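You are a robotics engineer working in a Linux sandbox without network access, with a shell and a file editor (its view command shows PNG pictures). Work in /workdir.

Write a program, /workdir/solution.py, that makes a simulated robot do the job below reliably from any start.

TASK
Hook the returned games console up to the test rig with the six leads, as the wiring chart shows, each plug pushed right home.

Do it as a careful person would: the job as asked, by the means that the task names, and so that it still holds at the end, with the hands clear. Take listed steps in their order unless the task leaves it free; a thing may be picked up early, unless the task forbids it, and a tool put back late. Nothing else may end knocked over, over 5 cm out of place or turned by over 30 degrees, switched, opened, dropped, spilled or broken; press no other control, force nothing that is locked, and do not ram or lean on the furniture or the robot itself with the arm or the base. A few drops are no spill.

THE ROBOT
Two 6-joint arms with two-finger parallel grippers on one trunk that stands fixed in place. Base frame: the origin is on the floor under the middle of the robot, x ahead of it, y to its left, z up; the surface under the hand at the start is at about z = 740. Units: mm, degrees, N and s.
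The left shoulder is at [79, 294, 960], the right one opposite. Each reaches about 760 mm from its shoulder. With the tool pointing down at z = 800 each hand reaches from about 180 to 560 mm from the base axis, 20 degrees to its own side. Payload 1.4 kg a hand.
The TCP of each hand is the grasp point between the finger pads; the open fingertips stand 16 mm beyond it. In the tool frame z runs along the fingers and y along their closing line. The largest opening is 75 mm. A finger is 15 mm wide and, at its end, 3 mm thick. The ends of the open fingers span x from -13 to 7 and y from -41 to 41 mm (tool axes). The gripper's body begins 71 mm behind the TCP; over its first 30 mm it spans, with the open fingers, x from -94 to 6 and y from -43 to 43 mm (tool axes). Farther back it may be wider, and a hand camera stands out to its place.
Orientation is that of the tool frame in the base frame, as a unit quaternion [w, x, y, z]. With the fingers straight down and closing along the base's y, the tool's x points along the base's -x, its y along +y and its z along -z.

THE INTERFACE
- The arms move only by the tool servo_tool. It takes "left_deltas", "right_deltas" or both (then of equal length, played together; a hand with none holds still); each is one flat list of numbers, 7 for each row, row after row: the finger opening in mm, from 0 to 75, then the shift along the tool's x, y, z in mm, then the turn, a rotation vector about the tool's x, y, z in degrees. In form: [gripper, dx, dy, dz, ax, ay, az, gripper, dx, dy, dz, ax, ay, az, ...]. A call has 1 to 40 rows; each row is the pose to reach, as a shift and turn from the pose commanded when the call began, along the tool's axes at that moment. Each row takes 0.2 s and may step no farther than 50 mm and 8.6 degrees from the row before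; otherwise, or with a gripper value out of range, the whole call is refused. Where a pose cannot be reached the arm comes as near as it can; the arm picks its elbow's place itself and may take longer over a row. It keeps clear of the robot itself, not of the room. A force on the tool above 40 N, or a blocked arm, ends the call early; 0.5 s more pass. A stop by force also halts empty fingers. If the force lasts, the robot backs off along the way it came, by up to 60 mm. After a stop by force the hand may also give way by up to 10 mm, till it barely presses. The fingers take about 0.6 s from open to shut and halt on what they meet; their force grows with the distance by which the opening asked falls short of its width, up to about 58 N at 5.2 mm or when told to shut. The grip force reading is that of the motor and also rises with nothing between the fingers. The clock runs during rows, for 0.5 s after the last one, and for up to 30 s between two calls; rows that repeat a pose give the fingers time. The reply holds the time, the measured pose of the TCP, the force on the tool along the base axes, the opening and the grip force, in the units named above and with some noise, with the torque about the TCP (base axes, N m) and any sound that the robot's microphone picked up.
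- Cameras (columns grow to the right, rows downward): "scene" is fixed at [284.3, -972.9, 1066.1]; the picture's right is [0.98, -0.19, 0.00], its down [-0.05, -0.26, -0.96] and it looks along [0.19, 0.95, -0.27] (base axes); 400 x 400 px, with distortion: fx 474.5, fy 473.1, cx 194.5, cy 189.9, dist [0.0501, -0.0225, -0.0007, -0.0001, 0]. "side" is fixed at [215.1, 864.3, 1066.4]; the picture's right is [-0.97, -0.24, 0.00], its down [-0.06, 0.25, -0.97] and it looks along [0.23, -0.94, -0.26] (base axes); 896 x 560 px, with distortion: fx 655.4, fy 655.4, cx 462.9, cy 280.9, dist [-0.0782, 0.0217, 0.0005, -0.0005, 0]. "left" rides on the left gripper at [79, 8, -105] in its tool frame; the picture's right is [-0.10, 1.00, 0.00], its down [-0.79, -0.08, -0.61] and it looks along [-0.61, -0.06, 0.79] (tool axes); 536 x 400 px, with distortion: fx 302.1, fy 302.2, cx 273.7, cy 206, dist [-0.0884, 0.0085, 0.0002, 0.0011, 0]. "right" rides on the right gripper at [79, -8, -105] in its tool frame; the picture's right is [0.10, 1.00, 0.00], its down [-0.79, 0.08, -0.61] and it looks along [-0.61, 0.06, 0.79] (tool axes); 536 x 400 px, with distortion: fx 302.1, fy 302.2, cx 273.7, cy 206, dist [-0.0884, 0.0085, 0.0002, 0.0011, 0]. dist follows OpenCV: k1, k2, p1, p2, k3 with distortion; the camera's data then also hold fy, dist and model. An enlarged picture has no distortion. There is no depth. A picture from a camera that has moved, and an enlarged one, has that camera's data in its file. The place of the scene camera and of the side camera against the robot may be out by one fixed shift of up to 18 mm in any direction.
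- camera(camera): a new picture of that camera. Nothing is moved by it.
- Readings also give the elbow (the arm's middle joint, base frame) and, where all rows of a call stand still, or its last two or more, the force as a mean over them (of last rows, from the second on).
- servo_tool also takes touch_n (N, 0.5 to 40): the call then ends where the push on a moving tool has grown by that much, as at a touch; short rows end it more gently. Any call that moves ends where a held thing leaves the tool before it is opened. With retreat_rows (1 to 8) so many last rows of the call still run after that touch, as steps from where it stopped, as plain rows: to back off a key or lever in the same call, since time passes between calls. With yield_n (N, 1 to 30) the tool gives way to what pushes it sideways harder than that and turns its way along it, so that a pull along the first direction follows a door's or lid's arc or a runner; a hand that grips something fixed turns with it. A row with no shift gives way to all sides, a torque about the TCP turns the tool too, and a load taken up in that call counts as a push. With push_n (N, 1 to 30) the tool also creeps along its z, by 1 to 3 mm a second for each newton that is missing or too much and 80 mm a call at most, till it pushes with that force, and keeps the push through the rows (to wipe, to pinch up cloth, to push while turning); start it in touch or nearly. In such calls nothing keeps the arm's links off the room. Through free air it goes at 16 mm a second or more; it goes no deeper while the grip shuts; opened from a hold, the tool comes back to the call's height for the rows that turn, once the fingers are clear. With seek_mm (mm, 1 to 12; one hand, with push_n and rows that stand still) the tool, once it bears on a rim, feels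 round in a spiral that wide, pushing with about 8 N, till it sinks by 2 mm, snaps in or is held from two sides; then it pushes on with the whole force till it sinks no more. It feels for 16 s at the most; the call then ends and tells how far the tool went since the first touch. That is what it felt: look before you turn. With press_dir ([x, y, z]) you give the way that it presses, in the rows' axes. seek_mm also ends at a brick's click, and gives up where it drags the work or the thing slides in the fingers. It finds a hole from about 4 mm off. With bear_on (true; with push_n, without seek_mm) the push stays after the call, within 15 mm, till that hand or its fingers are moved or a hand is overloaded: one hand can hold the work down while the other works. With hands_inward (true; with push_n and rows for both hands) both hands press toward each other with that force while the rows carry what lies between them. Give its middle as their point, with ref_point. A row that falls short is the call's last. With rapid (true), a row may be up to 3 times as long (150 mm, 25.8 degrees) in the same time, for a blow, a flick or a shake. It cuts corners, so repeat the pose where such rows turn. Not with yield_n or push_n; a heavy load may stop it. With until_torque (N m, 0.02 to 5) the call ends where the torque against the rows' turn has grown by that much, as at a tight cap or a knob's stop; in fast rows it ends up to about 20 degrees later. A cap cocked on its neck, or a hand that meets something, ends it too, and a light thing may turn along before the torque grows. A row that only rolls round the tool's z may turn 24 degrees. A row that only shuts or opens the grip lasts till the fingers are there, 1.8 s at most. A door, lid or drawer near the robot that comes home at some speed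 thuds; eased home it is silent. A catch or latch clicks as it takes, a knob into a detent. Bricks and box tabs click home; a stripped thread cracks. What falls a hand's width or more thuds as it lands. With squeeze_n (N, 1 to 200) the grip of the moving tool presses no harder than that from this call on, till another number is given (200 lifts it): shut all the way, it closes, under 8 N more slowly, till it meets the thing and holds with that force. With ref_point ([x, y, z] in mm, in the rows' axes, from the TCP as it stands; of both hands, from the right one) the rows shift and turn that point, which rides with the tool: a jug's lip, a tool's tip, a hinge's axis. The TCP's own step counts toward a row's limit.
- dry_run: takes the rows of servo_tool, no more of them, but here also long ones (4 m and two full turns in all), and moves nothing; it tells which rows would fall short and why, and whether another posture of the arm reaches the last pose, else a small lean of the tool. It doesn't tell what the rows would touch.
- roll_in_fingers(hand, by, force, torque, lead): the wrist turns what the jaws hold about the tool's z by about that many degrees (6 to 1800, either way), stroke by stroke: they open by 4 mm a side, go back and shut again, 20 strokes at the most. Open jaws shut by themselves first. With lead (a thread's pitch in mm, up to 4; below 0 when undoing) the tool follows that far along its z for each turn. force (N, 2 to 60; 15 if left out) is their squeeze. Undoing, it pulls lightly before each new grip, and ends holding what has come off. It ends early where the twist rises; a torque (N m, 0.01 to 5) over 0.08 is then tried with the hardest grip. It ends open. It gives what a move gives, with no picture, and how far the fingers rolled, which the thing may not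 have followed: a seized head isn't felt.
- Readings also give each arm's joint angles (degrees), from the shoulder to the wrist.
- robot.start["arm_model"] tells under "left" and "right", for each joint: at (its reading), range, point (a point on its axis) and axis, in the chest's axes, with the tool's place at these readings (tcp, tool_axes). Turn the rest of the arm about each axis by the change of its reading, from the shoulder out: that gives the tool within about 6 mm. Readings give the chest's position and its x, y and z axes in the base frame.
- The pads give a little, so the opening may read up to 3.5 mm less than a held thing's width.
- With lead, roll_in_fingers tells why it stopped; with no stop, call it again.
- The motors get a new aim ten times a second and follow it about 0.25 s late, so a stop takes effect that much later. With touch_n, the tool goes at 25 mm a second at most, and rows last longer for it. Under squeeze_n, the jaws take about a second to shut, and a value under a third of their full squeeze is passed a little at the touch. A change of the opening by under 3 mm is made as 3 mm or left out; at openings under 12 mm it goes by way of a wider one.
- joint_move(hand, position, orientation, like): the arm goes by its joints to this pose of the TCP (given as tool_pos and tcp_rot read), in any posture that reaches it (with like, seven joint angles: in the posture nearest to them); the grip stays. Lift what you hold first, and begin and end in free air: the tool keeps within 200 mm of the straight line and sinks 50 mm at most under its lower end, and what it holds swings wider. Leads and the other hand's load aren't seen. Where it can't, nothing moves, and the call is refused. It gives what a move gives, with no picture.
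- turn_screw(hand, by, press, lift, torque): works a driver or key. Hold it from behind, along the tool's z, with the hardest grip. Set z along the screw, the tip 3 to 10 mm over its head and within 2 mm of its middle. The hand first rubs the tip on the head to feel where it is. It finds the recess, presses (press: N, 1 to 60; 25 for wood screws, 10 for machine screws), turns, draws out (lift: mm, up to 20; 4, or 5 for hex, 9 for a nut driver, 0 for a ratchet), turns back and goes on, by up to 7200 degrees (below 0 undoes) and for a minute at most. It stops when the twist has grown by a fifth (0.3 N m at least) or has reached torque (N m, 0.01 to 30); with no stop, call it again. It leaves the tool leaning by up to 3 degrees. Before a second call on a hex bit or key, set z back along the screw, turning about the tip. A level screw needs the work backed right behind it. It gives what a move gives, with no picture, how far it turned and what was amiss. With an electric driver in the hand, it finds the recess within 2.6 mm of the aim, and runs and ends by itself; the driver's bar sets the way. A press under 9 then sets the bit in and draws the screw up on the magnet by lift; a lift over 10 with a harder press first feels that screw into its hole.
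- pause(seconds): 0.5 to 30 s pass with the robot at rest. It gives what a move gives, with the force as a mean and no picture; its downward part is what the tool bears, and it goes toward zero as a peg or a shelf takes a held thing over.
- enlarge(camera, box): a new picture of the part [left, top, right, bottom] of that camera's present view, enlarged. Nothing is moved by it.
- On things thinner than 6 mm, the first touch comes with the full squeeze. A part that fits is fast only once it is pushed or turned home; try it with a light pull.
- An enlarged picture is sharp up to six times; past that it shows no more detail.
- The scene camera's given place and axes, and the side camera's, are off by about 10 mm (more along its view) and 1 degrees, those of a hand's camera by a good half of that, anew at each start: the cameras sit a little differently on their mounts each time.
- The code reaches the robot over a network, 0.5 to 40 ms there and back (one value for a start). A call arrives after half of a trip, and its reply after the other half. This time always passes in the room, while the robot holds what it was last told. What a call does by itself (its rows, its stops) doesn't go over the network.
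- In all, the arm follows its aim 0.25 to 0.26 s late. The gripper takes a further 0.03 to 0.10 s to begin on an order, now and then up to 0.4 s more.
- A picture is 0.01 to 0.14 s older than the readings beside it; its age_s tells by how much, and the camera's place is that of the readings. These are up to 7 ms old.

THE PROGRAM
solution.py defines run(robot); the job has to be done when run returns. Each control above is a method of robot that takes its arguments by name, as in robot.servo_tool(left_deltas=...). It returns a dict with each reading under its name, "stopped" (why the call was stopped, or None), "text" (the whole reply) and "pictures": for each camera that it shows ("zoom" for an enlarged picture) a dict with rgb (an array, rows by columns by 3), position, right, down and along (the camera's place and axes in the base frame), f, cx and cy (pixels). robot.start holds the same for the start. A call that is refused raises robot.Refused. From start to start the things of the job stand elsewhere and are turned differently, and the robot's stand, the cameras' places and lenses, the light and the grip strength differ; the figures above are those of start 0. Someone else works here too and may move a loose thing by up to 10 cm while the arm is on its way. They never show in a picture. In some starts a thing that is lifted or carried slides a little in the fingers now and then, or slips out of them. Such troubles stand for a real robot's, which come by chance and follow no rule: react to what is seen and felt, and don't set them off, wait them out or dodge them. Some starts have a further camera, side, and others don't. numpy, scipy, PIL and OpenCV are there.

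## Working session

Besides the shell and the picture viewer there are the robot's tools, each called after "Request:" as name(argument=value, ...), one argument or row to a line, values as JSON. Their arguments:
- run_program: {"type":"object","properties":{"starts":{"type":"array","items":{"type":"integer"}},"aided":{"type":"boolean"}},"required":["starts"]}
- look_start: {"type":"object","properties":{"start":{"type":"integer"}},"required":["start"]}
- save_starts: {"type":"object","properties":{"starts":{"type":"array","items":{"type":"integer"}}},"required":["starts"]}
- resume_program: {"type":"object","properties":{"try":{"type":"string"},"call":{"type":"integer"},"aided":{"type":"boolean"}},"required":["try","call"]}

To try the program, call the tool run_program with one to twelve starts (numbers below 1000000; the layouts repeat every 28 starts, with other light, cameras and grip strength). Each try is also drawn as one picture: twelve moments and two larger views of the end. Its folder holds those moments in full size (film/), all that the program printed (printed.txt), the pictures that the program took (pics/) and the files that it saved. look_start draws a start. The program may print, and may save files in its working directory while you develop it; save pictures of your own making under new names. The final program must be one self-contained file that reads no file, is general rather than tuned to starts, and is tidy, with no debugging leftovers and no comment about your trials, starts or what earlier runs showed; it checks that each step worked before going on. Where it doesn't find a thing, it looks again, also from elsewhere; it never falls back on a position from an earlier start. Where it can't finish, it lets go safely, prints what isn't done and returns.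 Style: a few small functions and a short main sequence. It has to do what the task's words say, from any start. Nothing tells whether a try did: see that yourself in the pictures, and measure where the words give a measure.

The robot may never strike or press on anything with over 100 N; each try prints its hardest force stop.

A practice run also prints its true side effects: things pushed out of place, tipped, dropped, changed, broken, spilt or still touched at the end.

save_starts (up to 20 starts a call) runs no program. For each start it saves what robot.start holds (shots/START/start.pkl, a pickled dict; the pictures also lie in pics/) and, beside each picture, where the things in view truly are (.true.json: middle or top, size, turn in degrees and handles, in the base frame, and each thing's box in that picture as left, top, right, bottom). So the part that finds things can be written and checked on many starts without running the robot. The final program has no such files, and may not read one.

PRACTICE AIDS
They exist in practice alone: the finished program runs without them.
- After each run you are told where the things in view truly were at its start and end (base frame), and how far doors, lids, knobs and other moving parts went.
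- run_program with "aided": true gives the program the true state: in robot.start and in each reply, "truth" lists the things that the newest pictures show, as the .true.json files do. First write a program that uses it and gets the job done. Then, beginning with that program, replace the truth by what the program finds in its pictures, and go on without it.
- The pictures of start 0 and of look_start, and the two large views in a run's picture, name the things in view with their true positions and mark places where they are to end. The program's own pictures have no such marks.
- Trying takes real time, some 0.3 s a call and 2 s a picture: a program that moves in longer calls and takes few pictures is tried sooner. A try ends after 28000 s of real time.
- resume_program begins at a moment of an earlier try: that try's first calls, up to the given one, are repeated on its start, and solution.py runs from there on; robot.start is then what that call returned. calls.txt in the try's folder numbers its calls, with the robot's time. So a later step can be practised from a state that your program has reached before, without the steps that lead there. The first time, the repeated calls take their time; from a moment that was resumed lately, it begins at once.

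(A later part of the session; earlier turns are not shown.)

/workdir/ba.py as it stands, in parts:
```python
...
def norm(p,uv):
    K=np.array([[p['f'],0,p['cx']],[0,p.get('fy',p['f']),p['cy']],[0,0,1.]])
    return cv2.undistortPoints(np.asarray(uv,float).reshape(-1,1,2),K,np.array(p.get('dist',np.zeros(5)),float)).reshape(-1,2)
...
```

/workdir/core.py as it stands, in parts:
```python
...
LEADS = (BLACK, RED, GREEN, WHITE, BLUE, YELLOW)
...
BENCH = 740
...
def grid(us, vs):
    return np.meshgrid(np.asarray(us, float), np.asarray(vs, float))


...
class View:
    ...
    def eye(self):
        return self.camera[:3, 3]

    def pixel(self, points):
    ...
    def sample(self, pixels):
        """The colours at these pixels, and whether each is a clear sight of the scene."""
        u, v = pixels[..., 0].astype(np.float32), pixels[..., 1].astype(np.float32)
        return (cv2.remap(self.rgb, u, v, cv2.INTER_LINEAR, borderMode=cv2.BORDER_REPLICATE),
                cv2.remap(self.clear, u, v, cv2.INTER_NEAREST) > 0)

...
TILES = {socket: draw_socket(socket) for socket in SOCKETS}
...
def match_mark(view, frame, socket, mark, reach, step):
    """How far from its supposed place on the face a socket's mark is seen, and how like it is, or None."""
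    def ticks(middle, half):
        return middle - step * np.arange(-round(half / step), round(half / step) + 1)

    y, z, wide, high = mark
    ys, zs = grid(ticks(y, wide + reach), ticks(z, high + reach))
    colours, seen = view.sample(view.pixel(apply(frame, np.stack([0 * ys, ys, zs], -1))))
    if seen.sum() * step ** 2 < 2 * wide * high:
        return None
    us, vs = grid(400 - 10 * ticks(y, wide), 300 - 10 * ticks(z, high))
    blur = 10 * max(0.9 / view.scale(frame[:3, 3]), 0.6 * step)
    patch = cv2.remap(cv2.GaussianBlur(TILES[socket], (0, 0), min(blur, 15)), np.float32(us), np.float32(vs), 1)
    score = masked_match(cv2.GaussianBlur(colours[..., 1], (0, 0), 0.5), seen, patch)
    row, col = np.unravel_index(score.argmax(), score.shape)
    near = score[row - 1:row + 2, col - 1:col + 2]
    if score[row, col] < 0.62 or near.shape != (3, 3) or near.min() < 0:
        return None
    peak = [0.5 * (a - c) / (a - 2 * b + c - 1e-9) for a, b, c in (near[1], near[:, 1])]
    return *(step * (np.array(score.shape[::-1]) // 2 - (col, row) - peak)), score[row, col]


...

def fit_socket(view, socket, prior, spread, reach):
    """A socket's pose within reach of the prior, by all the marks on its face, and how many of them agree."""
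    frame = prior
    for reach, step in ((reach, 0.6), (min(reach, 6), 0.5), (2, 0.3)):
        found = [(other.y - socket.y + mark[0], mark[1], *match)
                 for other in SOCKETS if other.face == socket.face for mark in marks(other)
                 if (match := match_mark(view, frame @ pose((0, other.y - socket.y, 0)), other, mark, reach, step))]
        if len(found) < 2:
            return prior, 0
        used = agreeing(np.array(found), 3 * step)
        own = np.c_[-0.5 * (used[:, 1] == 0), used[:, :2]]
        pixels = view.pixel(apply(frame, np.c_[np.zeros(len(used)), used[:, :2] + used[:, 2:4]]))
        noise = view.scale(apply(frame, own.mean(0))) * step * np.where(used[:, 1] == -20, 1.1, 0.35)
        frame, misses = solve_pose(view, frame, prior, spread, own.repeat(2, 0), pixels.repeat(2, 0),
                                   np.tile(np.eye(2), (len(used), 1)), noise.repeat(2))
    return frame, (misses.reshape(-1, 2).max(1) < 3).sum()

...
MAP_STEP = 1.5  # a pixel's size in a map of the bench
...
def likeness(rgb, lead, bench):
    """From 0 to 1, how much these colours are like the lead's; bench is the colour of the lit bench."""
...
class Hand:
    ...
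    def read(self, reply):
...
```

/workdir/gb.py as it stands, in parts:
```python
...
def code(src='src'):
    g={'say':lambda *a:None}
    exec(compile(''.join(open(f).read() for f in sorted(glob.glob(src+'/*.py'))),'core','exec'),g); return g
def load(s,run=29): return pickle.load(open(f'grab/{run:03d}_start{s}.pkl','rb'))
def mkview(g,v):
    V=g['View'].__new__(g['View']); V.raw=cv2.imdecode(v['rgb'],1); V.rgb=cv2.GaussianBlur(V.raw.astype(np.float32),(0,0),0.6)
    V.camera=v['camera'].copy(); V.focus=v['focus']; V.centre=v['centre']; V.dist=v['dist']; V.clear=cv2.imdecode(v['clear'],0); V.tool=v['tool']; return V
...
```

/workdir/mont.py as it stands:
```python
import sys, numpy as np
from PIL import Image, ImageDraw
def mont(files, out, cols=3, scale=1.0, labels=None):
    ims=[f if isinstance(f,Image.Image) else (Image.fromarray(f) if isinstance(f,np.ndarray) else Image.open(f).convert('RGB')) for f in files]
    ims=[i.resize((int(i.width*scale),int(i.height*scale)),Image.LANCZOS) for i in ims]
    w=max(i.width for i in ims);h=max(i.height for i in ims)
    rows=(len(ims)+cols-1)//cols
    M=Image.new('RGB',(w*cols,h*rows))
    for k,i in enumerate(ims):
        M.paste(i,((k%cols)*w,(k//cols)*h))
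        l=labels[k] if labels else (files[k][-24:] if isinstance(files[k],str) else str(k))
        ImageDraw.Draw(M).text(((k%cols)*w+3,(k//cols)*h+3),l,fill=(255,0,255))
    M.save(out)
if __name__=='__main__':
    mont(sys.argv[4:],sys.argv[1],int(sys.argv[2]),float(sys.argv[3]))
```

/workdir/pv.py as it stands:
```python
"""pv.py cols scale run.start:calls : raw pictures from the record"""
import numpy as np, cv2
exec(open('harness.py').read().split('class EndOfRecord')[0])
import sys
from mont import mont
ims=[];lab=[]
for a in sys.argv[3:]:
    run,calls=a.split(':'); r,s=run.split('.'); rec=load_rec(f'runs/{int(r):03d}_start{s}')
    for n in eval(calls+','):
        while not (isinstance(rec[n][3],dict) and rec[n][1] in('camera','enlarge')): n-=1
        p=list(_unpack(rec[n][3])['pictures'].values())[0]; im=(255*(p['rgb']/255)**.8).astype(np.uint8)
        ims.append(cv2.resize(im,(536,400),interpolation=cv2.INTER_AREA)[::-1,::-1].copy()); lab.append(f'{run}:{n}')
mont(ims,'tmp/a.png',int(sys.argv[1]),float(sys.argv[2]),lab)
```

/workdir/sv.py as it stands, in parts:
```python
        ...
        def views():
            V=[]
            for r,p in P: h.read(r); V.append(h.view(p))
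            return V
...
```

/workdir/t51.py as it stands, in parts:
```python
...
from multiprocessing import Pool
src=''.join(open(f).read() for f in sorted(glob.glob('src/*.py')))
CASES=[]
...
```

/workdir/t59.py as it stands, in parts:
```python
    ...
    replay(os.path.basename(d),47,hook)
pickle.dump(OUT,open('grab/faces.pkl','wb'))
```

```bash
cd /workdir && cat > t61.py <<'E'
from gb import *
import re
O=pickle.load(open('grab/faces.pkl','rb'))
src=''.join(open(f).read() for f in sorted(glob.glob('src/*.py')))
def variant(a,b):
    s=src.replace("cv2.GaussianBlur(TILES[socket], (0, 0), min(blur, 15))",f"cv2.GaussianBlur(TILES[socket], (0, 0), min(blur*{a}, 15),sigmaY=min(blur*{b},20))")
    g={'say':lambda *a:None}; exec(s,g); return g
sel=[e for e in O if e['res'][1]<19]+O[::9]
for ab in eval(sys.argv[1]):
    g=variant(*ab); good=[];bad=[]
    for e in sel:
        v=mkview(g,e['view']); s=[s for s in g['SOCKETS'] if s.label==e['label']][0]
        fr,c=g['fit_socket'](v,s,g['pose'](e['res'][0][:3,3]),(20,40,12,4,4,5),24); good.append(int(c))
        for dy in (46,-46) if s.face=='console' else (-75,105):
            f2,c=g['fit_socket'](v,s,g['pose'](e['res'][0][:3,3]+(0,dy,0)),(20,40,12,4,4,5),24)
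            if np.linalg.norm(f2[:3,3]-fr[:3,3])>20: bad.append(int(c))
    print(ab,np.mean(good).round(1),good,sorted(bad)[-12:],flush=True)
E
python3 t61.py '[(1,1),(1.3,1.3)]' & python3 t61.py '[(1,1.5),(1.3,1.9)]'; wait; python3 pv.py 2 1.4 34.66:12,14
```

```text
(1, 1) 19.2 [13, 14, 14, 15, 18, 17, 15, 13, 14, 11, 12, 17, 18, 18, 2, 16, 18, 17, 2, 18, 17, 16, 17, 29, 27, 28, 29, 29, 20, 25, 30, 30, 22, 22, 23, 24, 30, 17, 27, 25] [7, 7, 7, 7, 8, 8, 8, 8, 8, 9, 10, 10]
(1, 1.5) 19.2 [15, 14, 14, 15, 19, 17, 16, 15, 3, 13, 12, 19, 17, 18, 2, 15, 18, 17, 2, 16, 18, 17, 18, 28, 27, 28, 31, 28, 21, 24, 30, 29, 22, 23, 23, 24, 30, 18, 27, 23] [7, 7, 7, 7, 8, 8, 8, 8, 9, 9, 9, 10]
(1.3, 1.3) 20.5 [18, 18, 16, 20, 23, 22, 17, 16, 3, 16, 14, 20, 19, 18, 2, 16, 19, 18, 7, 17, 19, 18, 20, 28, 27, 28, 31, 29, 21, 24, 30, 30, 23, 23, 24, 24, 30, 19, 27, 25] [8, 8, 8, 8, 8, 9, 9, 9, 9, 9, 10, 11]
(1.3, 1.9) 19.9 [17, 17, 15, 19, 23, 22, 17, 17, 3, 16, 13, 20, 17, 17, 2, 13, 19, 18, 9, 16, 19, 17, 19, 27, 26, 28, 30, 28, 21, 24, 29, 28, 23, 23, 23, 24, 29, 19, 27, 23] [7, 7, 8, 8, 8, 8, 8, 9, 9, 10, 10, 12]
```

View /workdir/tmp/a.png

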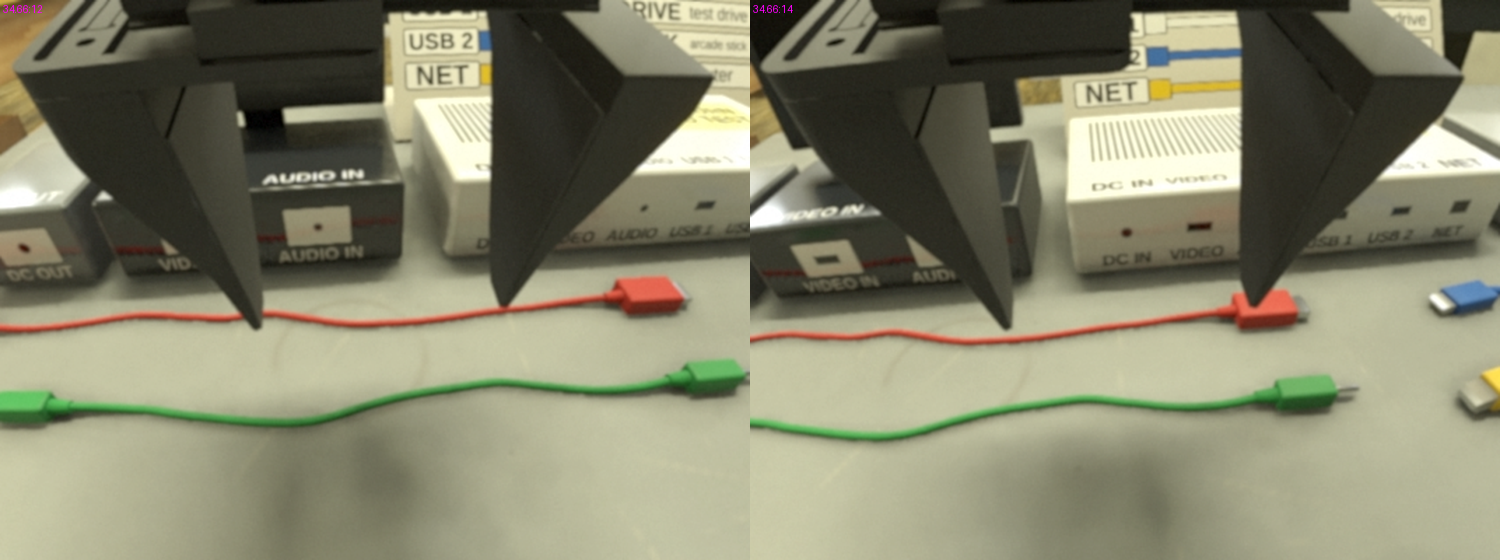

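```bash
cd /workdir && grep 'face' runs/034_start66/log.txt | head -6; cat > t62.py <<'E'
from gb import *
g=code(); O=pickle.load(open('grab/faces.pkl','rb'))
e=[e for e in O if e['run']=='034_start66'][0]; e2=[e for e in O if e['run']=='034_start66'][1]
v=mkview(g,e['view']); s=[s for s in g['SOCKETS'] if s.label==e['label']][0]
print(e['guess'][:3,3])
for y in (35,70,105):
    fr=e['guess']@g['pose']((0,y,0))
    f,c=g['fit_socket'](v,s,fr,(20,40,12,4,4,5),24); print(y,g['offset'](np.eye(4),f),c)
fr=e['guess']@g['pose']((0,70,0))
for o in g['SOCKETS'][1:6:2]:
    print(o.label,[(None if r is None else '%.1f,%.1f,%.2f'%r) for m in g['marks'](o) for r in [g['match_mark'](v,fr@g['pose']((0,o.y-s.y,0)),o,m,24,0.6)]])
E
python3 t62.py
```

```text
[12 10s] rig face [540.4 226.4 795.8 -0.4 -5.5 -2.4] 8
[14 19s] rig face [543.5 295.9 789.3 -1.3 -6. -1.1] 15
[16 28s] console face [536.5 53.3 792.7 -2.7 -2.8 -0.9] 18
[37 56s] rig face [532.8 -301.3 766.2 -0.7 2.2 3. ] 25
[39 58s] console face [534.5 -64.2 767.7 -1.7 3.6 2.5] 24
[68 98s] face [1. 0.4 0.1 0.2 -1.5 -0.3] 33
[535.  247.2 774. ]
35 [554.7 302.8 784.5  -6.1  -3.8  -5.6] 6
70 [532.7 301.3 792.6  -1.5  -3.9   6.1] 5
105 [544.6 337.9 770.8  -4.9  -5.9   5. ] 3
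DC OUT [None, None, None, None, None, None, None, '-0.7,17.9,0.79', None, None, None]
VIDEO IN ['19.2,18.6,0.83', None, None, None, None, '18.9,-0.8,0.65', '9.0,-1.1,0.67', None, None, None, '-14.4,16.3,0.87', None]
AUDIO IN [None, None, None, None, None, None, None, None, '-22.3,14.8,0.92', '-15.3,23.4,0.99', None, None]
```

```bash
cd /workdir && cat > t63.py <<'E'
from gb import *
import itertools
g=code(); globals().update({k:g[k] for k in('likeness','clearance','BENCH','LEADS')})
def lane(ends): return np.linspace(ends[0][:2,3],ends[1][:2,3],400) if ends else np.zeros((400,2))
def thinnest(views,lead,points):
    spots=np.insert(points,2,BENCH+3,1)[:,None]+np.outer(np.arange(-30,30,.7),(1,0,0))
    shares=[1]
    for view in views:
        colours,seen=view.sample(view.pixel(spots))
        widths=likeness(colours,lead,np.median(colours,1,keepdims=True)).sum(1)[seen.all(1)]
        if len(widths)>40 and np.median(widths)>3 and np.linalg.norm(spots[seen.all(1)].mean((0,1))[:2]-view.eye[:2])<170: shares.append(widths.min()/np.percentile(widths,40))
    return min(shares)
TOP={1:['gre>bla'],4:['yel>bla'],5:['blu>yel','blu>bla'],6:['gre>bla'],7:['bla>red','blu>yel'],9:['gre>bla','blu>yel'],11:['yel>blu'],13:['whi>yel'],17:['gre>bla'],18:['bla>red'],22:['red>gre'],26:['yel>whi'],27:['yel>bla']}
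for f in sorted(glob.glob('grab/*.look'),key=lambda f:int(f.split('start')[1][:-5])%28):
    k=int(f.split('start')[1][:-5])%28; o=pickle.load(open(f,'rb')); views={s:[mkview(g,v) for v in o['views'][s]] for s in('left','right')}
    out=[]
    for a,b in itertools.combinations(LEADS,2):
        la,lb=lane(o['ends'][a.name]),lane(o['ends'][b.name])
        D=np.linalg.norm(la[:,None]-lb,axis=2)
        if D.min()<12:
            ta=thinnest(views[a.hand],a,la[25:-25][(D.min(1)<25)[25:-25]]); tb=thinnest(views[b.hand],b,lb[25:-25][(D.min(0)<25)[25:-25]])
            out.append(f'{a.name[:3]} {ta:.2f} {b.name[:3]} {tb:.2f} (d{D.min():.0f})')
    if out or k in TOP: print(k,f[5:-5],TOP.get(k,''),' | '.join(out))
E
python3 t63.py 2>&1 | tail -40
```

```text
1 035_start29 ['gre>bla'] bla 1.00 red 1.00 (d0) | bla 1.00 gre 1.00 (d0)
4 035_start32 ['yel>bla'] bla 0.09 yel 0.83 (d2)
5 035_start33 ['blu>yel', 'blu>bla'] bla 1.00 blu 1.00 (d1) | blu 0.77 yel 0.00 (d0)
6 035_start34 ['gre>bla'] bla 0.01 gre 0.85 (d0)
7 029_start63 ['bla>red', 'blu>yel'] bla 0.80 red 0.95 (d0) | blu 0.15 yel 0.91 (d0)
9 029_start37 ['gre>bla', 'blu>yel'] bla 0.87 gre 0.95 (d0) | blu 0.07 yel 0.00 (d0)
9 034_start93 ['gre>bla', 'blu>yel'] bla 0.47 gre 0.91 (d0) | blu 0.06 yel 1.00 (d0)
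11 034_start95 ['yel>blu'] bla 1.00 red 0.85 (d7) | blu 0.04 yel 0.89 (d0)
11 034_start67 ['yel>blu'] bla 1.00 red 0.89 (d10) | blu 0.05 yel 0.90 (d0)
11 029_start67 ['yel>blu'] blu 0.05 yel 0.91 (d0)
13 029_start69 ['whi>yel'] whi 0.68 yel 0.00 (d0)
13 034_start69 ['whi>yel'] whi 0.67 yel 0.00 (d0)
17 029_start73 ['gre>bla'] bla 0.22 gre 0.84 (d0)
17 034_start101 ['gre>bla'] bla 0.09 gre 0.90 (d0)
18 035_start46 ['bla>red'] bla 0.27 red 0.05 (d0)
22 029_start78 ['red>gre'] red 0.73 gre 0.02 (d0)
Traceback (most recent call last):
  File "/workdir/t63.py", line 21, in <module>
    ta=thinnest(views[a.hand],a,la[25:-25][(D.min(1)<25)[25:-25]]); tb=thinnest(views[b.hand],b,lb[25:-25][(D.min(0)<25)[25:-25]])
  File "/workdir/t63.py", line 9, in thinnest
    colours,seen=view.sample(view.pixel(spots))
                 ~~~~~~~~~~~^^^^^^^^^^^^^^^^^^^
  File "core", line 127, in sample
cv2.error: OpenCV(4.12.0) /io/opencv/modules/imgproc/src/imgwarp.cpp:1703: error: (-215:Assertion failed) !_map1.empty() in function 'remap'
```

```bash
cd /workdir && grep -E '\] (black|red|green) \[' runs/035_start29/log.txt | head -3; cat > t64.py <<'E'
from gb import *
g=code(); ims=[];lab=[]
for a in sys.argv[1:]:
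    run,side,x,y=a.split(','); o=pickle.load(open(f'grab/{run}.look','rb')); vs=[mkview(g,v) for v in o['views'][side]]
    p=np.array([float(x),float(y),743]); ys,xs=np.meshgrid(p[1]-np.arange(-130,130,.4),p[0]-np.arange(-45,45,.4)); P=np.stack([xs,ys,0*xs+743],-1)
    vs.sort(key=lambda v:np.linalg.norm(v.eye-p)+500*(1-v.sample(v.pixel(P))[1].mean()))
    for v in vs[:2]:
        c,s=v.sample(v.pixel(P)); ims.append(np.uint8(255*(c/255)**.8)); lab.append(a)
mont(ims,'tmp/a.png',2,1.2,lab)
E
python3 t64.py 029_start63,left,360,190 029_start63,right,470,-290 034_start93,right,405,-270 035_start33,right,370,-130 035_start29,left,390,120 035_start29,left,390,400
```

```text
[26 22s] black [(2.58, 368, 21, -95), (0.65, 547, 416, 70), (0.43, 525, 140, -85), (0.39, 391, 132, -69)]
[26 22s] red [(3.92, 499, 427, 85), (3.26, 486, -24, -95), (0.89, 484, 184, -90), (0.51, 481, 133, -105)]
[26 22s] green [(2.92, 430, 1, -75), (2.07, 345, 344, 100), (1.32, 391, 167, -69), (1.13, 362, 226, 115)]
```

View /workdir/tmp/a.png

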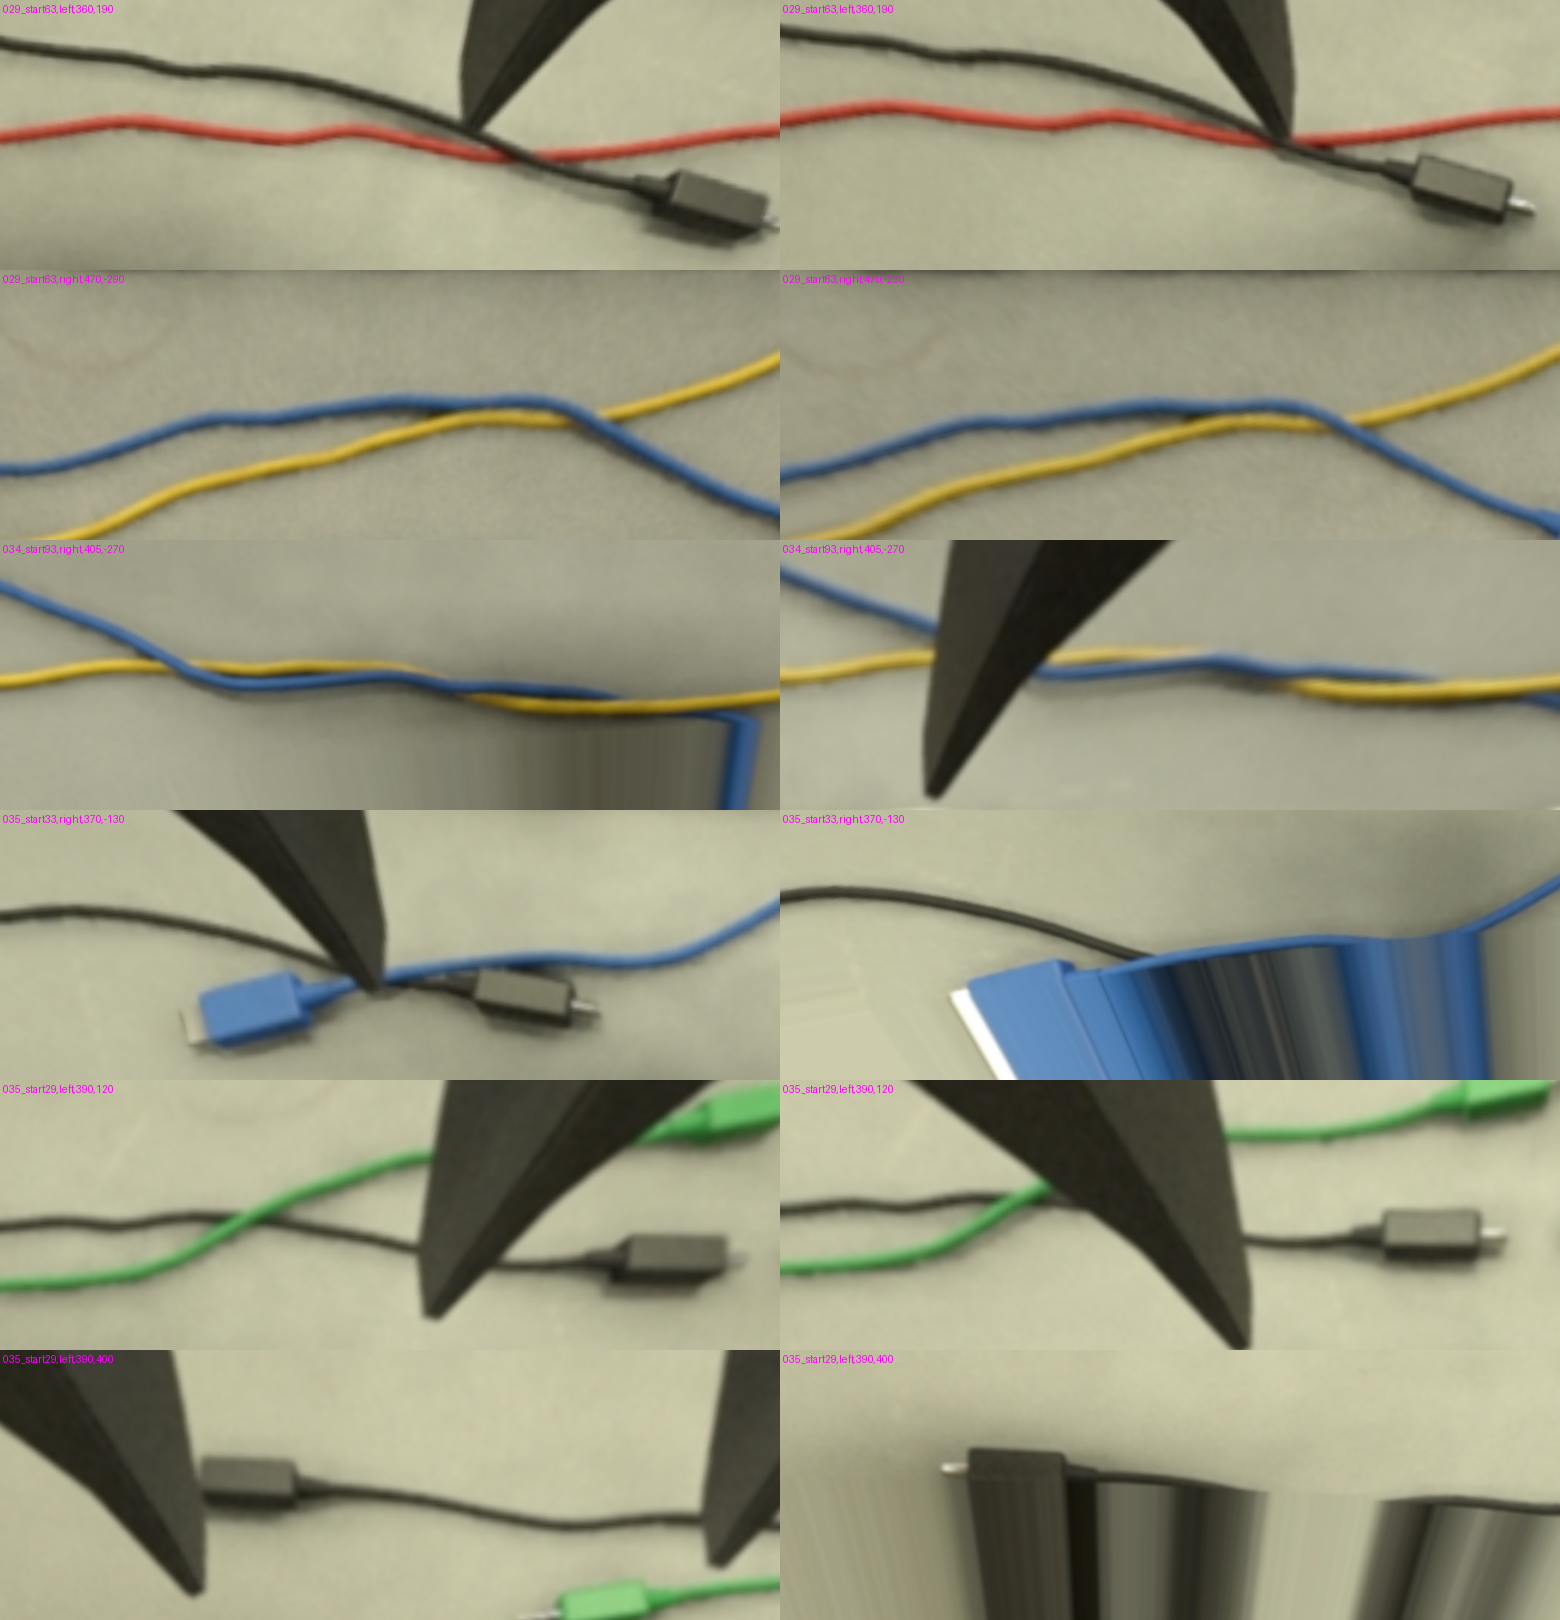

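```bash
cd /workdir && cat > t63.py <<'E'
from gb import *
import itertools
g=code(); globals().update({k:g[k] for k in('likeness','clearance','BENCH','LEADS','grid','MAP_STEP')})
def bench_map(view,height):
    xs, ys = grid(np.arange(150, 600, MAP_STEP), view.eye[1] + np.arange(-260, 260, MAP_STEP))
    points = np.stack([xs, ys, np.full_like(xs, BENCH + height)], -1)
    colours, seen = view.sample(view.pixel(points))
    colours[~seen] = np.median(colours[seen], 0)
    return points,colours,seen,np.float32(cv2.medianBlur(np.uint8(colours), 41))
def under(m,lead,other):
    points,colours,seen,bench=m
    own,across=(np.float32(likeness(colours,each,bench)*seen*(points[...,0]<505)) for each in (lead,other))
    near=cv2.dilate(own,np.ones((11,11)))
    gaps=np.minimum(np.roll(near,8,0),np.roll(near,-8,0))-cv2.dilate(np.maximum(own,~seen),np.ones((1,17)))
    s=gaps*across
    return s.max(),points.reshape(-1,3)[s.argmax()]
TOP={1:['gre>bla'],4:['yel>bla'],5:['blu>yel','blu>bla'],6:['gre>bla'],7:['bla>red','blu>yel'],9:['gre>bla','blu?yel'],11:['yel>blu'],13:['whi>yel'],17:['gre>bla'],18:['bla>red'],22:['red>gre'],26:['yel>whi'],27:['yel>bla']}
for f in sorted(glob.glob('grab/*.look'),key=lambda f:int(f.split('start')[1][:-5])%28):
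    k=int(f.split('start')[1][:-5])%28; o=pickle.load(open(f,'rb')); maps=[bench_map(mkview(g,v),3) for s in('left','right') for v in o['views'][s]]
    out=[]
    for a,b in itertools.permutations(LEADS,2):
        R=sorted((under(m,a,b) for m in maps),key=lambda r:-r[0])
        if R[0][0]>.25: out.append(f'{b.name[:3]}>{a.name[:3]} {R[0][0]:.2f},{R[1][0]:.2f} {R[0][1][:2].astype(int)}')
    if out or k in TOP: print(k,f[5:-5],TOP.get(k,''),' | '.join(out),flush=True)
E
time python3 t63.py 2>&1 | tail -40 | cut -c1-330
```

```text
1 035_start29 ['gre>bla'] red>bla 0.97,0.86 [483   9] | gre>bla 1.00,0.83 [376 162] | whi>bla 0.59,0.48 [ 352 -389] | blu>bla 0.76,0.74 [ 468 -152] | yel>bla 1.00,0.93 [418 559] | bla>gre 0.28,0.10 [376  27] | red>whi 0.88,0.80 [492   8] | blu>whi 0.27,0.21 [504   8] | red>yel 0.27,0.16 [483   9]
2 029_start58  red>bla 1.00,0.76 [475 -21] | gre>bla 0.40,0.34 [312 281] | whi>bla 0.80,0.64 [ 438 -194] | blu>bla 0.48,0.48 [ 483 -162] | yel>bla 0.96,0.60 [420 517] | yel>gre 0.30,0.26 [427 524] | bla>whi 0.28,0.18 [ 430 -164] | red>whi 1.00,0.40 [486 -28] | blu>whi 0.59,0.34 [ 492 -133]
2 034_start86  red>bla 1.00,0.79 [474 -24] | gre>bla 0.62,0.28 [309 257] | whi>bla 0.77,0.69 [ 439 -490] | blu>bla 0.68,0.63 [ 480 -169] | yel>bla 0.83,0.65 [459 517] | whi>red 0.30,0.22 [ 499 -160] | blu>red 0.30,0.22 [ 492 -160] | bla>gre 0.45,0.27 [439 530] | yel>gre 0.43,0.27 [435 530] | bla>whi 0.27,0.19 [ 436 -526] | red>w
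3 029_start59  red>bla 0.94,0.76 [472  88] | gre>bla 0.65,0.50 [424  60] | whi>bla 0.78,0.73 [442 -91] | blu>bla 0.86,0.72 [ 496 -326] | yel>bla 1.00,0.80 [430 628] | gre>red 1.00,0.99 [462 419] | whi>red 0.61,0.44 [493  33] | blu>red 0.32,0.26 [489  -9] | yel>red 0.41,0.40 [463 424] | bla>gre 0.57,0.20 [487 621] | yel>gre 0.49,
3 034_start87  red>bla 0.83,0.75 [474  86] | gre>bla 0.64,0.64 [453 396] | whi>bla 0.88,0.60 [438 -90] | blu>bla 0.64,0.62 [472 -23] | yel>bla 0.55,0.50 [414 621] | gre>red 1.00,0.99 [462 418] | whi>red 0.47,0.45 [481  38] | blu>red 0.27,0.23 [489  -8] | yel>red 0.51,0.28 [462 424] | bla>gre 0.53,0.51 [487 626] | yel>gre 0.56,0.
4 035_start32 ['yel>bla'] red>bla 1.00,0.86 [474 -47] | gre>bla 0.83,0.82 [384 -29] | whi>bla 0.80,0.55 [ 504 -652] | blu>bla 1.00,0.65 [ 496 -652] | yel>bla 1.00,0.91 [ 304 -150] | whi>red 0.37,0.09 [475 -40] | bla>gre 0.29,0.15 [502 -96] | yel>gre 0.25,0.09 [420 469] | bla>whi 0.25,0.19 [ 358 -216] | red>whi 0.94,0.59 [480 -65
5 035_start33 ['blu>yel', 'blu>bla'] red>bla 1.00,0.87 [478 -57] | gre>bla 0.80,0.51 [436 257] | whi>bla 0.75,0.64 [ 336 -436] | blu>bla 1.00,1.00 [ 345 -115] | yel>bla 1.00,1.00 [ 426 -194] | bla>gre 0.47,0.30 [465 466] | yel>gre 0.45,0.30 [420 467] | bla>whi 0.46,0.35 [483 -41] | red>whi 1.00,1.00 [489 -90] | gre>whi 0.25,0.17
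6 035_start34 ['gre>bla'] red>bla 0.94,0.92 [489 405] | gre>bla 0.97,0.97 [327 130] | whi>bla 0.61,0.50 [ 444 -111] | blu>bla 0.56,0.54 [ 484 -117] | yel>bla 0.97,0.87 [261 596] | yel>gre 0.29,0.17 [436 597] | red>whi 0.26,0.26 [490   2] | blu>whi 0.29,0.28 [ 487 -534] | yel>blu 0.30,0.10 [324 -77]
7 029_start63 ['bla>red', 'blu>yel'] red>bla 1.00,0.68 [349 381] | gre>bla 0.91,0.70 [436  63] | whi>bla 1.00,0.46 [ 366 -326] | blu>bla 0.92,0.81 [439 -45] | yel>bla 1.00,0.98 [411 605] | bla>red 0.87,0.81 [357 129] | bla>gre 0.36,0.22 [469 606] | yel>gre 0.30,0.26 [456 609] | bla>whi 0.61,0.54 [334  95] | red>whi 0.35,0.23 [36
8 035_start36  red>bla 1.00,0.75 [475  27] | gre>bla 0.66,0.51 [379  25] | whi>bla 0.53,0.41 [ 354 -352] | blu>bla 0.67,0.54 [ 499 -429] | yel>bla 1.00,1.00 [435 587] | bla>gre 0.57,0.20 [474 584] | yel>gre 0.85,0.52 [424 578] | bla>whi 0.38,0.20 [327 -33] | red>whi 0.99,0.58 [481  12] | blu>whi 0.46,0.39 [ 484 -152] | red>blu 0
9 029_start37 ['gre>bla', 'blu?yel'] red>bla 0.70,0.52 [495 413] | gre>bla 1.00,0.79 [352 282] | whi>bla 1.00,0.57 [448 572] | blu>bla 1.00,1.00 [ 399 -305] | yel>bla 1.00,1.00 [ 393 -305] | bla>red 0.69,0.64 [504 392] | whi>red 0.26,0.18 [496   5] | bla>gre 0.40,0.37 [400 582] | red>gre 0.32,0.14 [501 -36] | blu>gre 0.37,0.25 [
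9 034_start93 ['gre>bla', 'blu?yel'] red>bla 0.76,0.52 [499  -8] | gre>bla 0.94,0.73 [354 287] | whi>bla 1.00,0.42 [444 572] | blu>bla 1.00,1.00 [ 396 -365] | yel>bla 1.00,1.00 [ 399 -365] | bla>red 0.78,0.08 [504 392] | whi>red 0.28,0.25 [501 246] | bla>gre 0.44,0.38 [480 587] | yel>gre 0.44,0.41 [427 590] | bla>whi 0.45,0.18 [
10 029_start66  red>bla 0.90,0.66 [480  59] | gre>bla 0.52,0.47 [432 389] | whi>bla 0.50,0.27 [ 354 -350] | blu>bla 0.73,0.66 [ 472 -102] | yel>bla 0.98,0.98 [412 -75] | bla>red 0.72,0.10 [504 448] | bla>gre 0.55,0.30 [447 645] | yel>gre 0.54,0.37 [382 645] | bla>whi 0.33,0.17 [ 348 -391] | red>whi 0.72,0.54 [493  63] | blu>whi 
10 034_start66  red>bla 0.79,0.76 [480  59] | gre>bla 0.64,0.45 [447 639] | whi>bla 0.51,0.40 [ 354 -349] | blu>bla 0.68,0.53 [ 475 -107] | yel>bla 0.98,0.89 [412 -77] | bla>red 0.85,0.08 [504 452] | bla>gre 0.26,0.23 [495 649] | yel>gre 0.57,0.34 [427 642] | bla>whi 0.55,0.15 [ 348 -392] | red>whi 0.66,0.45 [493  65] | blu>whi 
11 034_start95 ['yel>blu'] red>bla 0.82,0.81 [484 111] | gre>bla 0.74,0.60 [376 380] | whi>bla 0.72,0.64 [498 293] | blu>bla 1.00,1.00 [ 339 -434] | yel>bla 1.00,1.00 [399 -94] | bla>gre 0.41,0.35 [465 629] | whi>gre 0.26,0.24 [496 293] | yel>gre 0.44,0.40 [420 628] | bla>whi 0.78,0.74 [ 496 -101] | red>whi 0.82,0.76 [502  65] |
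11 034_start67 ['yel>blu'] red>bla 1.00,1.00 [480 460] | gre>bla 0.75,0.57 [375 382] | whi>bla 1.00,0.69 [450 623] | blu>bla 0.99,0.98 [ 408 -146] | yel>bla 1.00,0.99 [415 628] | bla>gre 0.70,0.43 [441 637] | whi>gre 0.26,0.25 [496 331] | yel>gre 0.55,0.38 [420 631] | bla>whi 1.00,0.88 [495 -71] | red>whi 1.00,0.72 [502  67] | b
11 029_start67 ['yel>blu'] red>bla 1.00,0.95 [480 463] | gre>bla 0.82,0.58 [384  69] | whi>bla 1.00,0.75 [450 624] | blu>bla 0.98,0.94 [445 -52] | yel>bla 0.83,0.77 [ 450 -460] | bla>gre 0.74,0.66 [441 638] | whi>gre 0.29,0.23 [504 114] | yel>gre 0.68,0.66 [438 638] | bla>whi 1.00,0.88 [496 -81] | red>whi 0.93,0.70 [498  90] | b
13 029_start69 ['whi>yel'] red>bla 0.94,0.86 [465 440] | gre>bla 0.61,0.53 [435 397] | whi>bla 0.60,0.33 [313 -65] | blu>bla 0.84,0.81 [433 -50] | yel>bla 0.73,0.66 [468 602] | red>whi 0.77,0.65 [481  54] | blu>whi 0.68,0.64 [ 496 -459] | bla>blu 0.25,0.15 [468  47] | red>blu 0.35,0.27 [471  49] | bla>yel 0.76,0.20 [306 -54] | w
13 034_start69 ['whi>yel'] red>bla 0.87,0.80 [475 449] | gre>bla 0.67,0.58 [435 397] | whi>bla 0.89,0.35 [309 -38] | blu>bla 0.82,0.76 [432 -48] | yel>bla 0.85,0.72 [409 602] | bla>whi 0.29,0.24 [ 312 -309] | red>whi 0.84,0.33 [483  53] | blu>whi 0.68,0.64 [ 486 -463] | yel>whi 0.26,0.15 [342 616] | red>blu 0.40,0.26 [475  50] |
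14 035_start42  red>bla 0.97,0.78 [468  12] | gre>bla 1.00,0.51 [384  60] | whi>bla 0.79,0.78 [ 438 -144] | blu>bla 0.75,0.61 [ 457 -506] | yel>bla 0.89,0.62 [426 567] | whi>red 0.57,0.37 [ 492 -106] | blu>red 0.62,0.37 [ 483 -106] | bla>gre 0.52,0.30 [477 572] | yel>gre 0.48,0.44 [415 562] | bla>whi 0.53,0.32 [ 433 -473] | red>
15 034_start99  red>bla 0.86,0.75 [484 430] | gre>bla 0.61,0.44 [333 295] | whi>bla 0.57,0.47 [ 451 -655] | blu>bla 0.98,0.79 [445 -98] | yel>bla 1.00,1.00 [412 568] | bla>gre 0.51,0.14 [465 571] | yel>gre 0.66,0.49 [420 573] | bla>whi 0.38,0.21 [483  11] | red>whi 0.74,0.53 [504  33] | blu>whi 0.68,0.49 [ 489 -515] | yel>whi 0.
15 029_start71  red>bla 1.00,0.83 [490 455] | gre>bla 0.52,0.52 [369 -43] | whi>bla 1.00,0.71 [495 458] | blu>bla 1.00,0.75 [447 -98] | yel>bla 1.00,1.00 [421 568] | bla>gre 0.47,0.32 [483 568] | yel>gre 0.38,0.33 [367 569] | bla>whi 0.33,0.27 [312 -98] | red>whi 0.78,0.71 [504  30] | blu>whi 0.63,0.55 [ 484 -510] | bla>blu 0.27
16 035_start44  red>bla 1.00,1.00 [466 411] | gre>bla 0.78,0.53 [423   4] | whi>bla 0.67,0.65 [ 367 -305] | blu>bla 0.77,0.77 [ 469 -467] | yel>bla 0.92,0.88 [417 583] | whi>red 0.54,0.39 [ 499 -112] | blu>red 0.54,0.54 [ 495 -138] | bla>gre 0.38,0.31 [475 574] | yel>gre 0.35,0.29 [420 570] | bla>whi 0.63,0.25 [342 -14] | red>wh
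17 029_start73 ['gre>bla'] red>bla 0.76,0.60 [478 338] | gre>bla 1.00,0.65 [366 -63] | whi>bla 1.00,1.00 [ 447 -204] | blu>bla 0.86,0.62 [ 474 -474] | yel>bla 1.00,1.00 [ 432 -206] | whi>red 0.39,0.06 [501 -36] | bla>whi 1.00,0.28 [ 433 -554] | red>whi 0.44,0.22 [498 -66] | blu>whi 0.48,0.34 [ 496 -605] | yel>whi 0.55,0.37 [ 432
17 034_start101 ['gre>bla'] red>bla 1.00,0.90 [496  30] | gre>bla 1.00,0.98 [364 -59] | whi>bla 1.00,1.00 [465 462] | blu>bla 0.73,0.69 [ 495 -189] | yel>bla 1.00,1.00 [474 466] | blu>red 0.45,0.13 [ 495 -225] | bla>gre 0.42,0.22 [432 472] | yel>gre 0.41,0.22 [417 475] | bla>whi 0.40,0.20 [ 433 -555] | red>whi 0.67,0.19 [496 -54
18 035_start46 ['bla>red'] red>bla 0.87,0.75 [364 104] | gre>bla 0.49,0.44 [444 229] | whi>bla 0.42,0.28 [303 104] | blu>bla 0.70,0.64 [465   8] | yel>bla 1.00,1.00 [418 658] | bla>red 0.97,0.93 [354 164] | yel>gre 0.42,0.23 [411 663] | red>whi 0.74,0.16 [375  37] | blu>whi 0.37,0.33 [ 477 -410] | red>blu 0.33,0.05 [376  40] | y
19 035_start47  red>bla 0.82,0.69 [472 357] | gre>bla 0.85,0.53 [384 -20] | whi>bla 1.00,0.82 [454 517] | blu>bla 1.00,0.68 [ 453 -154] | yel>bla 0.81,0.73 [412 526] | bla>gre 0.34,0.21 [477 520] | yel>gre 0.55,0.42 [430 532] | bla>whi 0.27,0.20 [ 340 -557] | red>whi 0.92,0.59 [481 -47] | blu>whi 0.31,0.15 [504 -16] | yel>whi 0.
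20 035_start48  red>bla 0.87,0.63 [484 287] | gre>bla 0.63,0.61 [ 420 -110] | whi>bla 1.00,0.57 [427 457] | blu>bla 0.93,0.71 [ 447 -202] | yel>bla 1.00,0.99 [ 403 -222] | yel>red 0.26,0.07 [361 464] | bla>gre 0.45,0.42 [430 466] | yel>gre 0.47,0.38 [417 466] | bla>whi 0.48,0.40 [ 432 -185] | red>whi 0.53,0.46 [ 493 -100] | blu>
21 034_start77  red>bla 0.98,0.88 [481  69] | gre>bla 0.74,0.56 [433 176] | whi>bla 1.00,0.74 [466 632] | blu>bla 0.86,0.57 [ 489 -321] | yel>bla 1.00,0.66 [394 644] | bla>red 0.29,0.28 [493 -39] | blu>red 0.39,0.28 [496 -43] | yel>gre 0.30,0.28 [445 649] | bla>whi 0.57,0.56 [ 447 -371] | red>whi 0.85,0.55 [496  59] | blu>whi 0.
21 029_start77  red>bla 0.85,0.81 [502 480] | gre>bla 0.77,0.55 [436 179] | whi>bla 0.92,0.83 [468 634] | blu>bla 0.97,0.62 [ 489 -323] | yel>bla 1.00,0.65 [393 640] | bla>red 0.28,0.22 [496 -68] | blu>red 0.40,0.28 [499 -44] | yel>red 0.32,0.24 [472 643] | yel>gre 0.30,0.24 [427 640] | bla>whi 0.48,0.42 [393  27] | red>whi 0.74
22 029_start78 ['red>gre'] red>bla 1.00,1.00 [457  70] | gre>bla 1.00,1.00 [453  70] | whi>bla 0.77,0.63 [ 442 -507] | blu>bla 0.71,0.66 [ 474 -202] | yel>bla 1.00,1.00 [423 472] | bla>gre 0.96,0.93 [453  63] | red>gre 0.98,0.98 [456  64] | yel>gre 0.53,0.49 [456  66] | bla>whi 0.66,0.29 [ 432 -213] | red>whi 0.65,0.43 [490 202]
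23 034_start107  red>bla 0.89,0.78 [465  14] | gre>bla 0.71,0.65 [423 343] | whi>bla 0.82,0.56 [ 441 -108] | blu>bla 0.60,0.59 [ 499 -534] | yel>bla 1.00,0.65 [453 556] | whi>red 0.42,0.25 [ 496 -122] | blu>red 0.44,0.31 [ 483 -120] | bla>gre 0.52,0.32 [454 553] | yel>gre 0.53,0.48 [414 558] | bla>whi 0.62,0.16 [ 429 -456] | red
24 036_start52  red>bla 0.95,0.89 [466 -18] | gre>bla 0.87,0.59 [426 398] | whi>bla 0.94,0.59 [ 441 -137] | blu>bla 0.88,0.82 [ 472 -484] | yel>bla 1.00,0.90 [ 361 -411] | whi>red 0.50,0.44 [487 -37] | blu>red 0.43,0.43 [480 -77] | bla>gre 0.35,0.25 [444 556] | yel>gre 0.32,0.18 [346 558] | bla>whi 0.26,0.23 [478  32] | red>whi 
25 029_start53  red>bla 1.00,0.93 [495 351] | gre>bla 0.59,0.58 [429 280] | whi>bla 0.77,0.71 [ 435 -573] | blu>bla 0.86,0.82 [ 478 -576] | yel>bla 1.00,0.81 [501 483] | whi>red 0.27,0.15 [481 -11] | bla>gre 0.41,0.37 [441 484] | yel>gre 0.58,0.36 [421 484] | bla>whi 0.70,0.43 [ 414 -209] | red>whi 1.00,0.85 [487 -54] | gre>whi 
26 034_start110 ['yel>whi'] red>bla 1.00,0.83 [468 344] | gre>bla 0.59,0.57 [427 -15] | whi>bla 0.52,0.46 [ 406 -690] | blu>bla 0.78,0.77 [ 471 -187] | yel>bla 1.00,0.87 [405 515] | bla>gre 0.32,0.15 [468 519] | yel>gre 0.33,0.07 [453 516] | bla>whi 0.26,0.19 [ 384 -323] | red>whi 0.79,0.56 [481 -55] | blu>whi 0.31,0.30 [ 480 -1
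27 036_start55 ['yel>bla'] red>bla 0.91,0.82 [ 501 -375] | gre>bla 0.67,0.52 [373 290] | whi>bla 0.86,0.82 [ 438 -159] | blu>bla 0.73,0.67 [ 489 -137] | yel>bla 1.00,0.98 [306  25] | bla>gre 0.44,0.14 [480 573] | yel>gre 0.56,0.44 [418 581] | bla>whi 0.46,0.29 [ 435 -474] | red>whi 1.00,0.83 [496  51] | blu>whi 0.51,0.48 [495 -8
real	0m45.908s
user	0m46.252s
sys	0m0.223s
```

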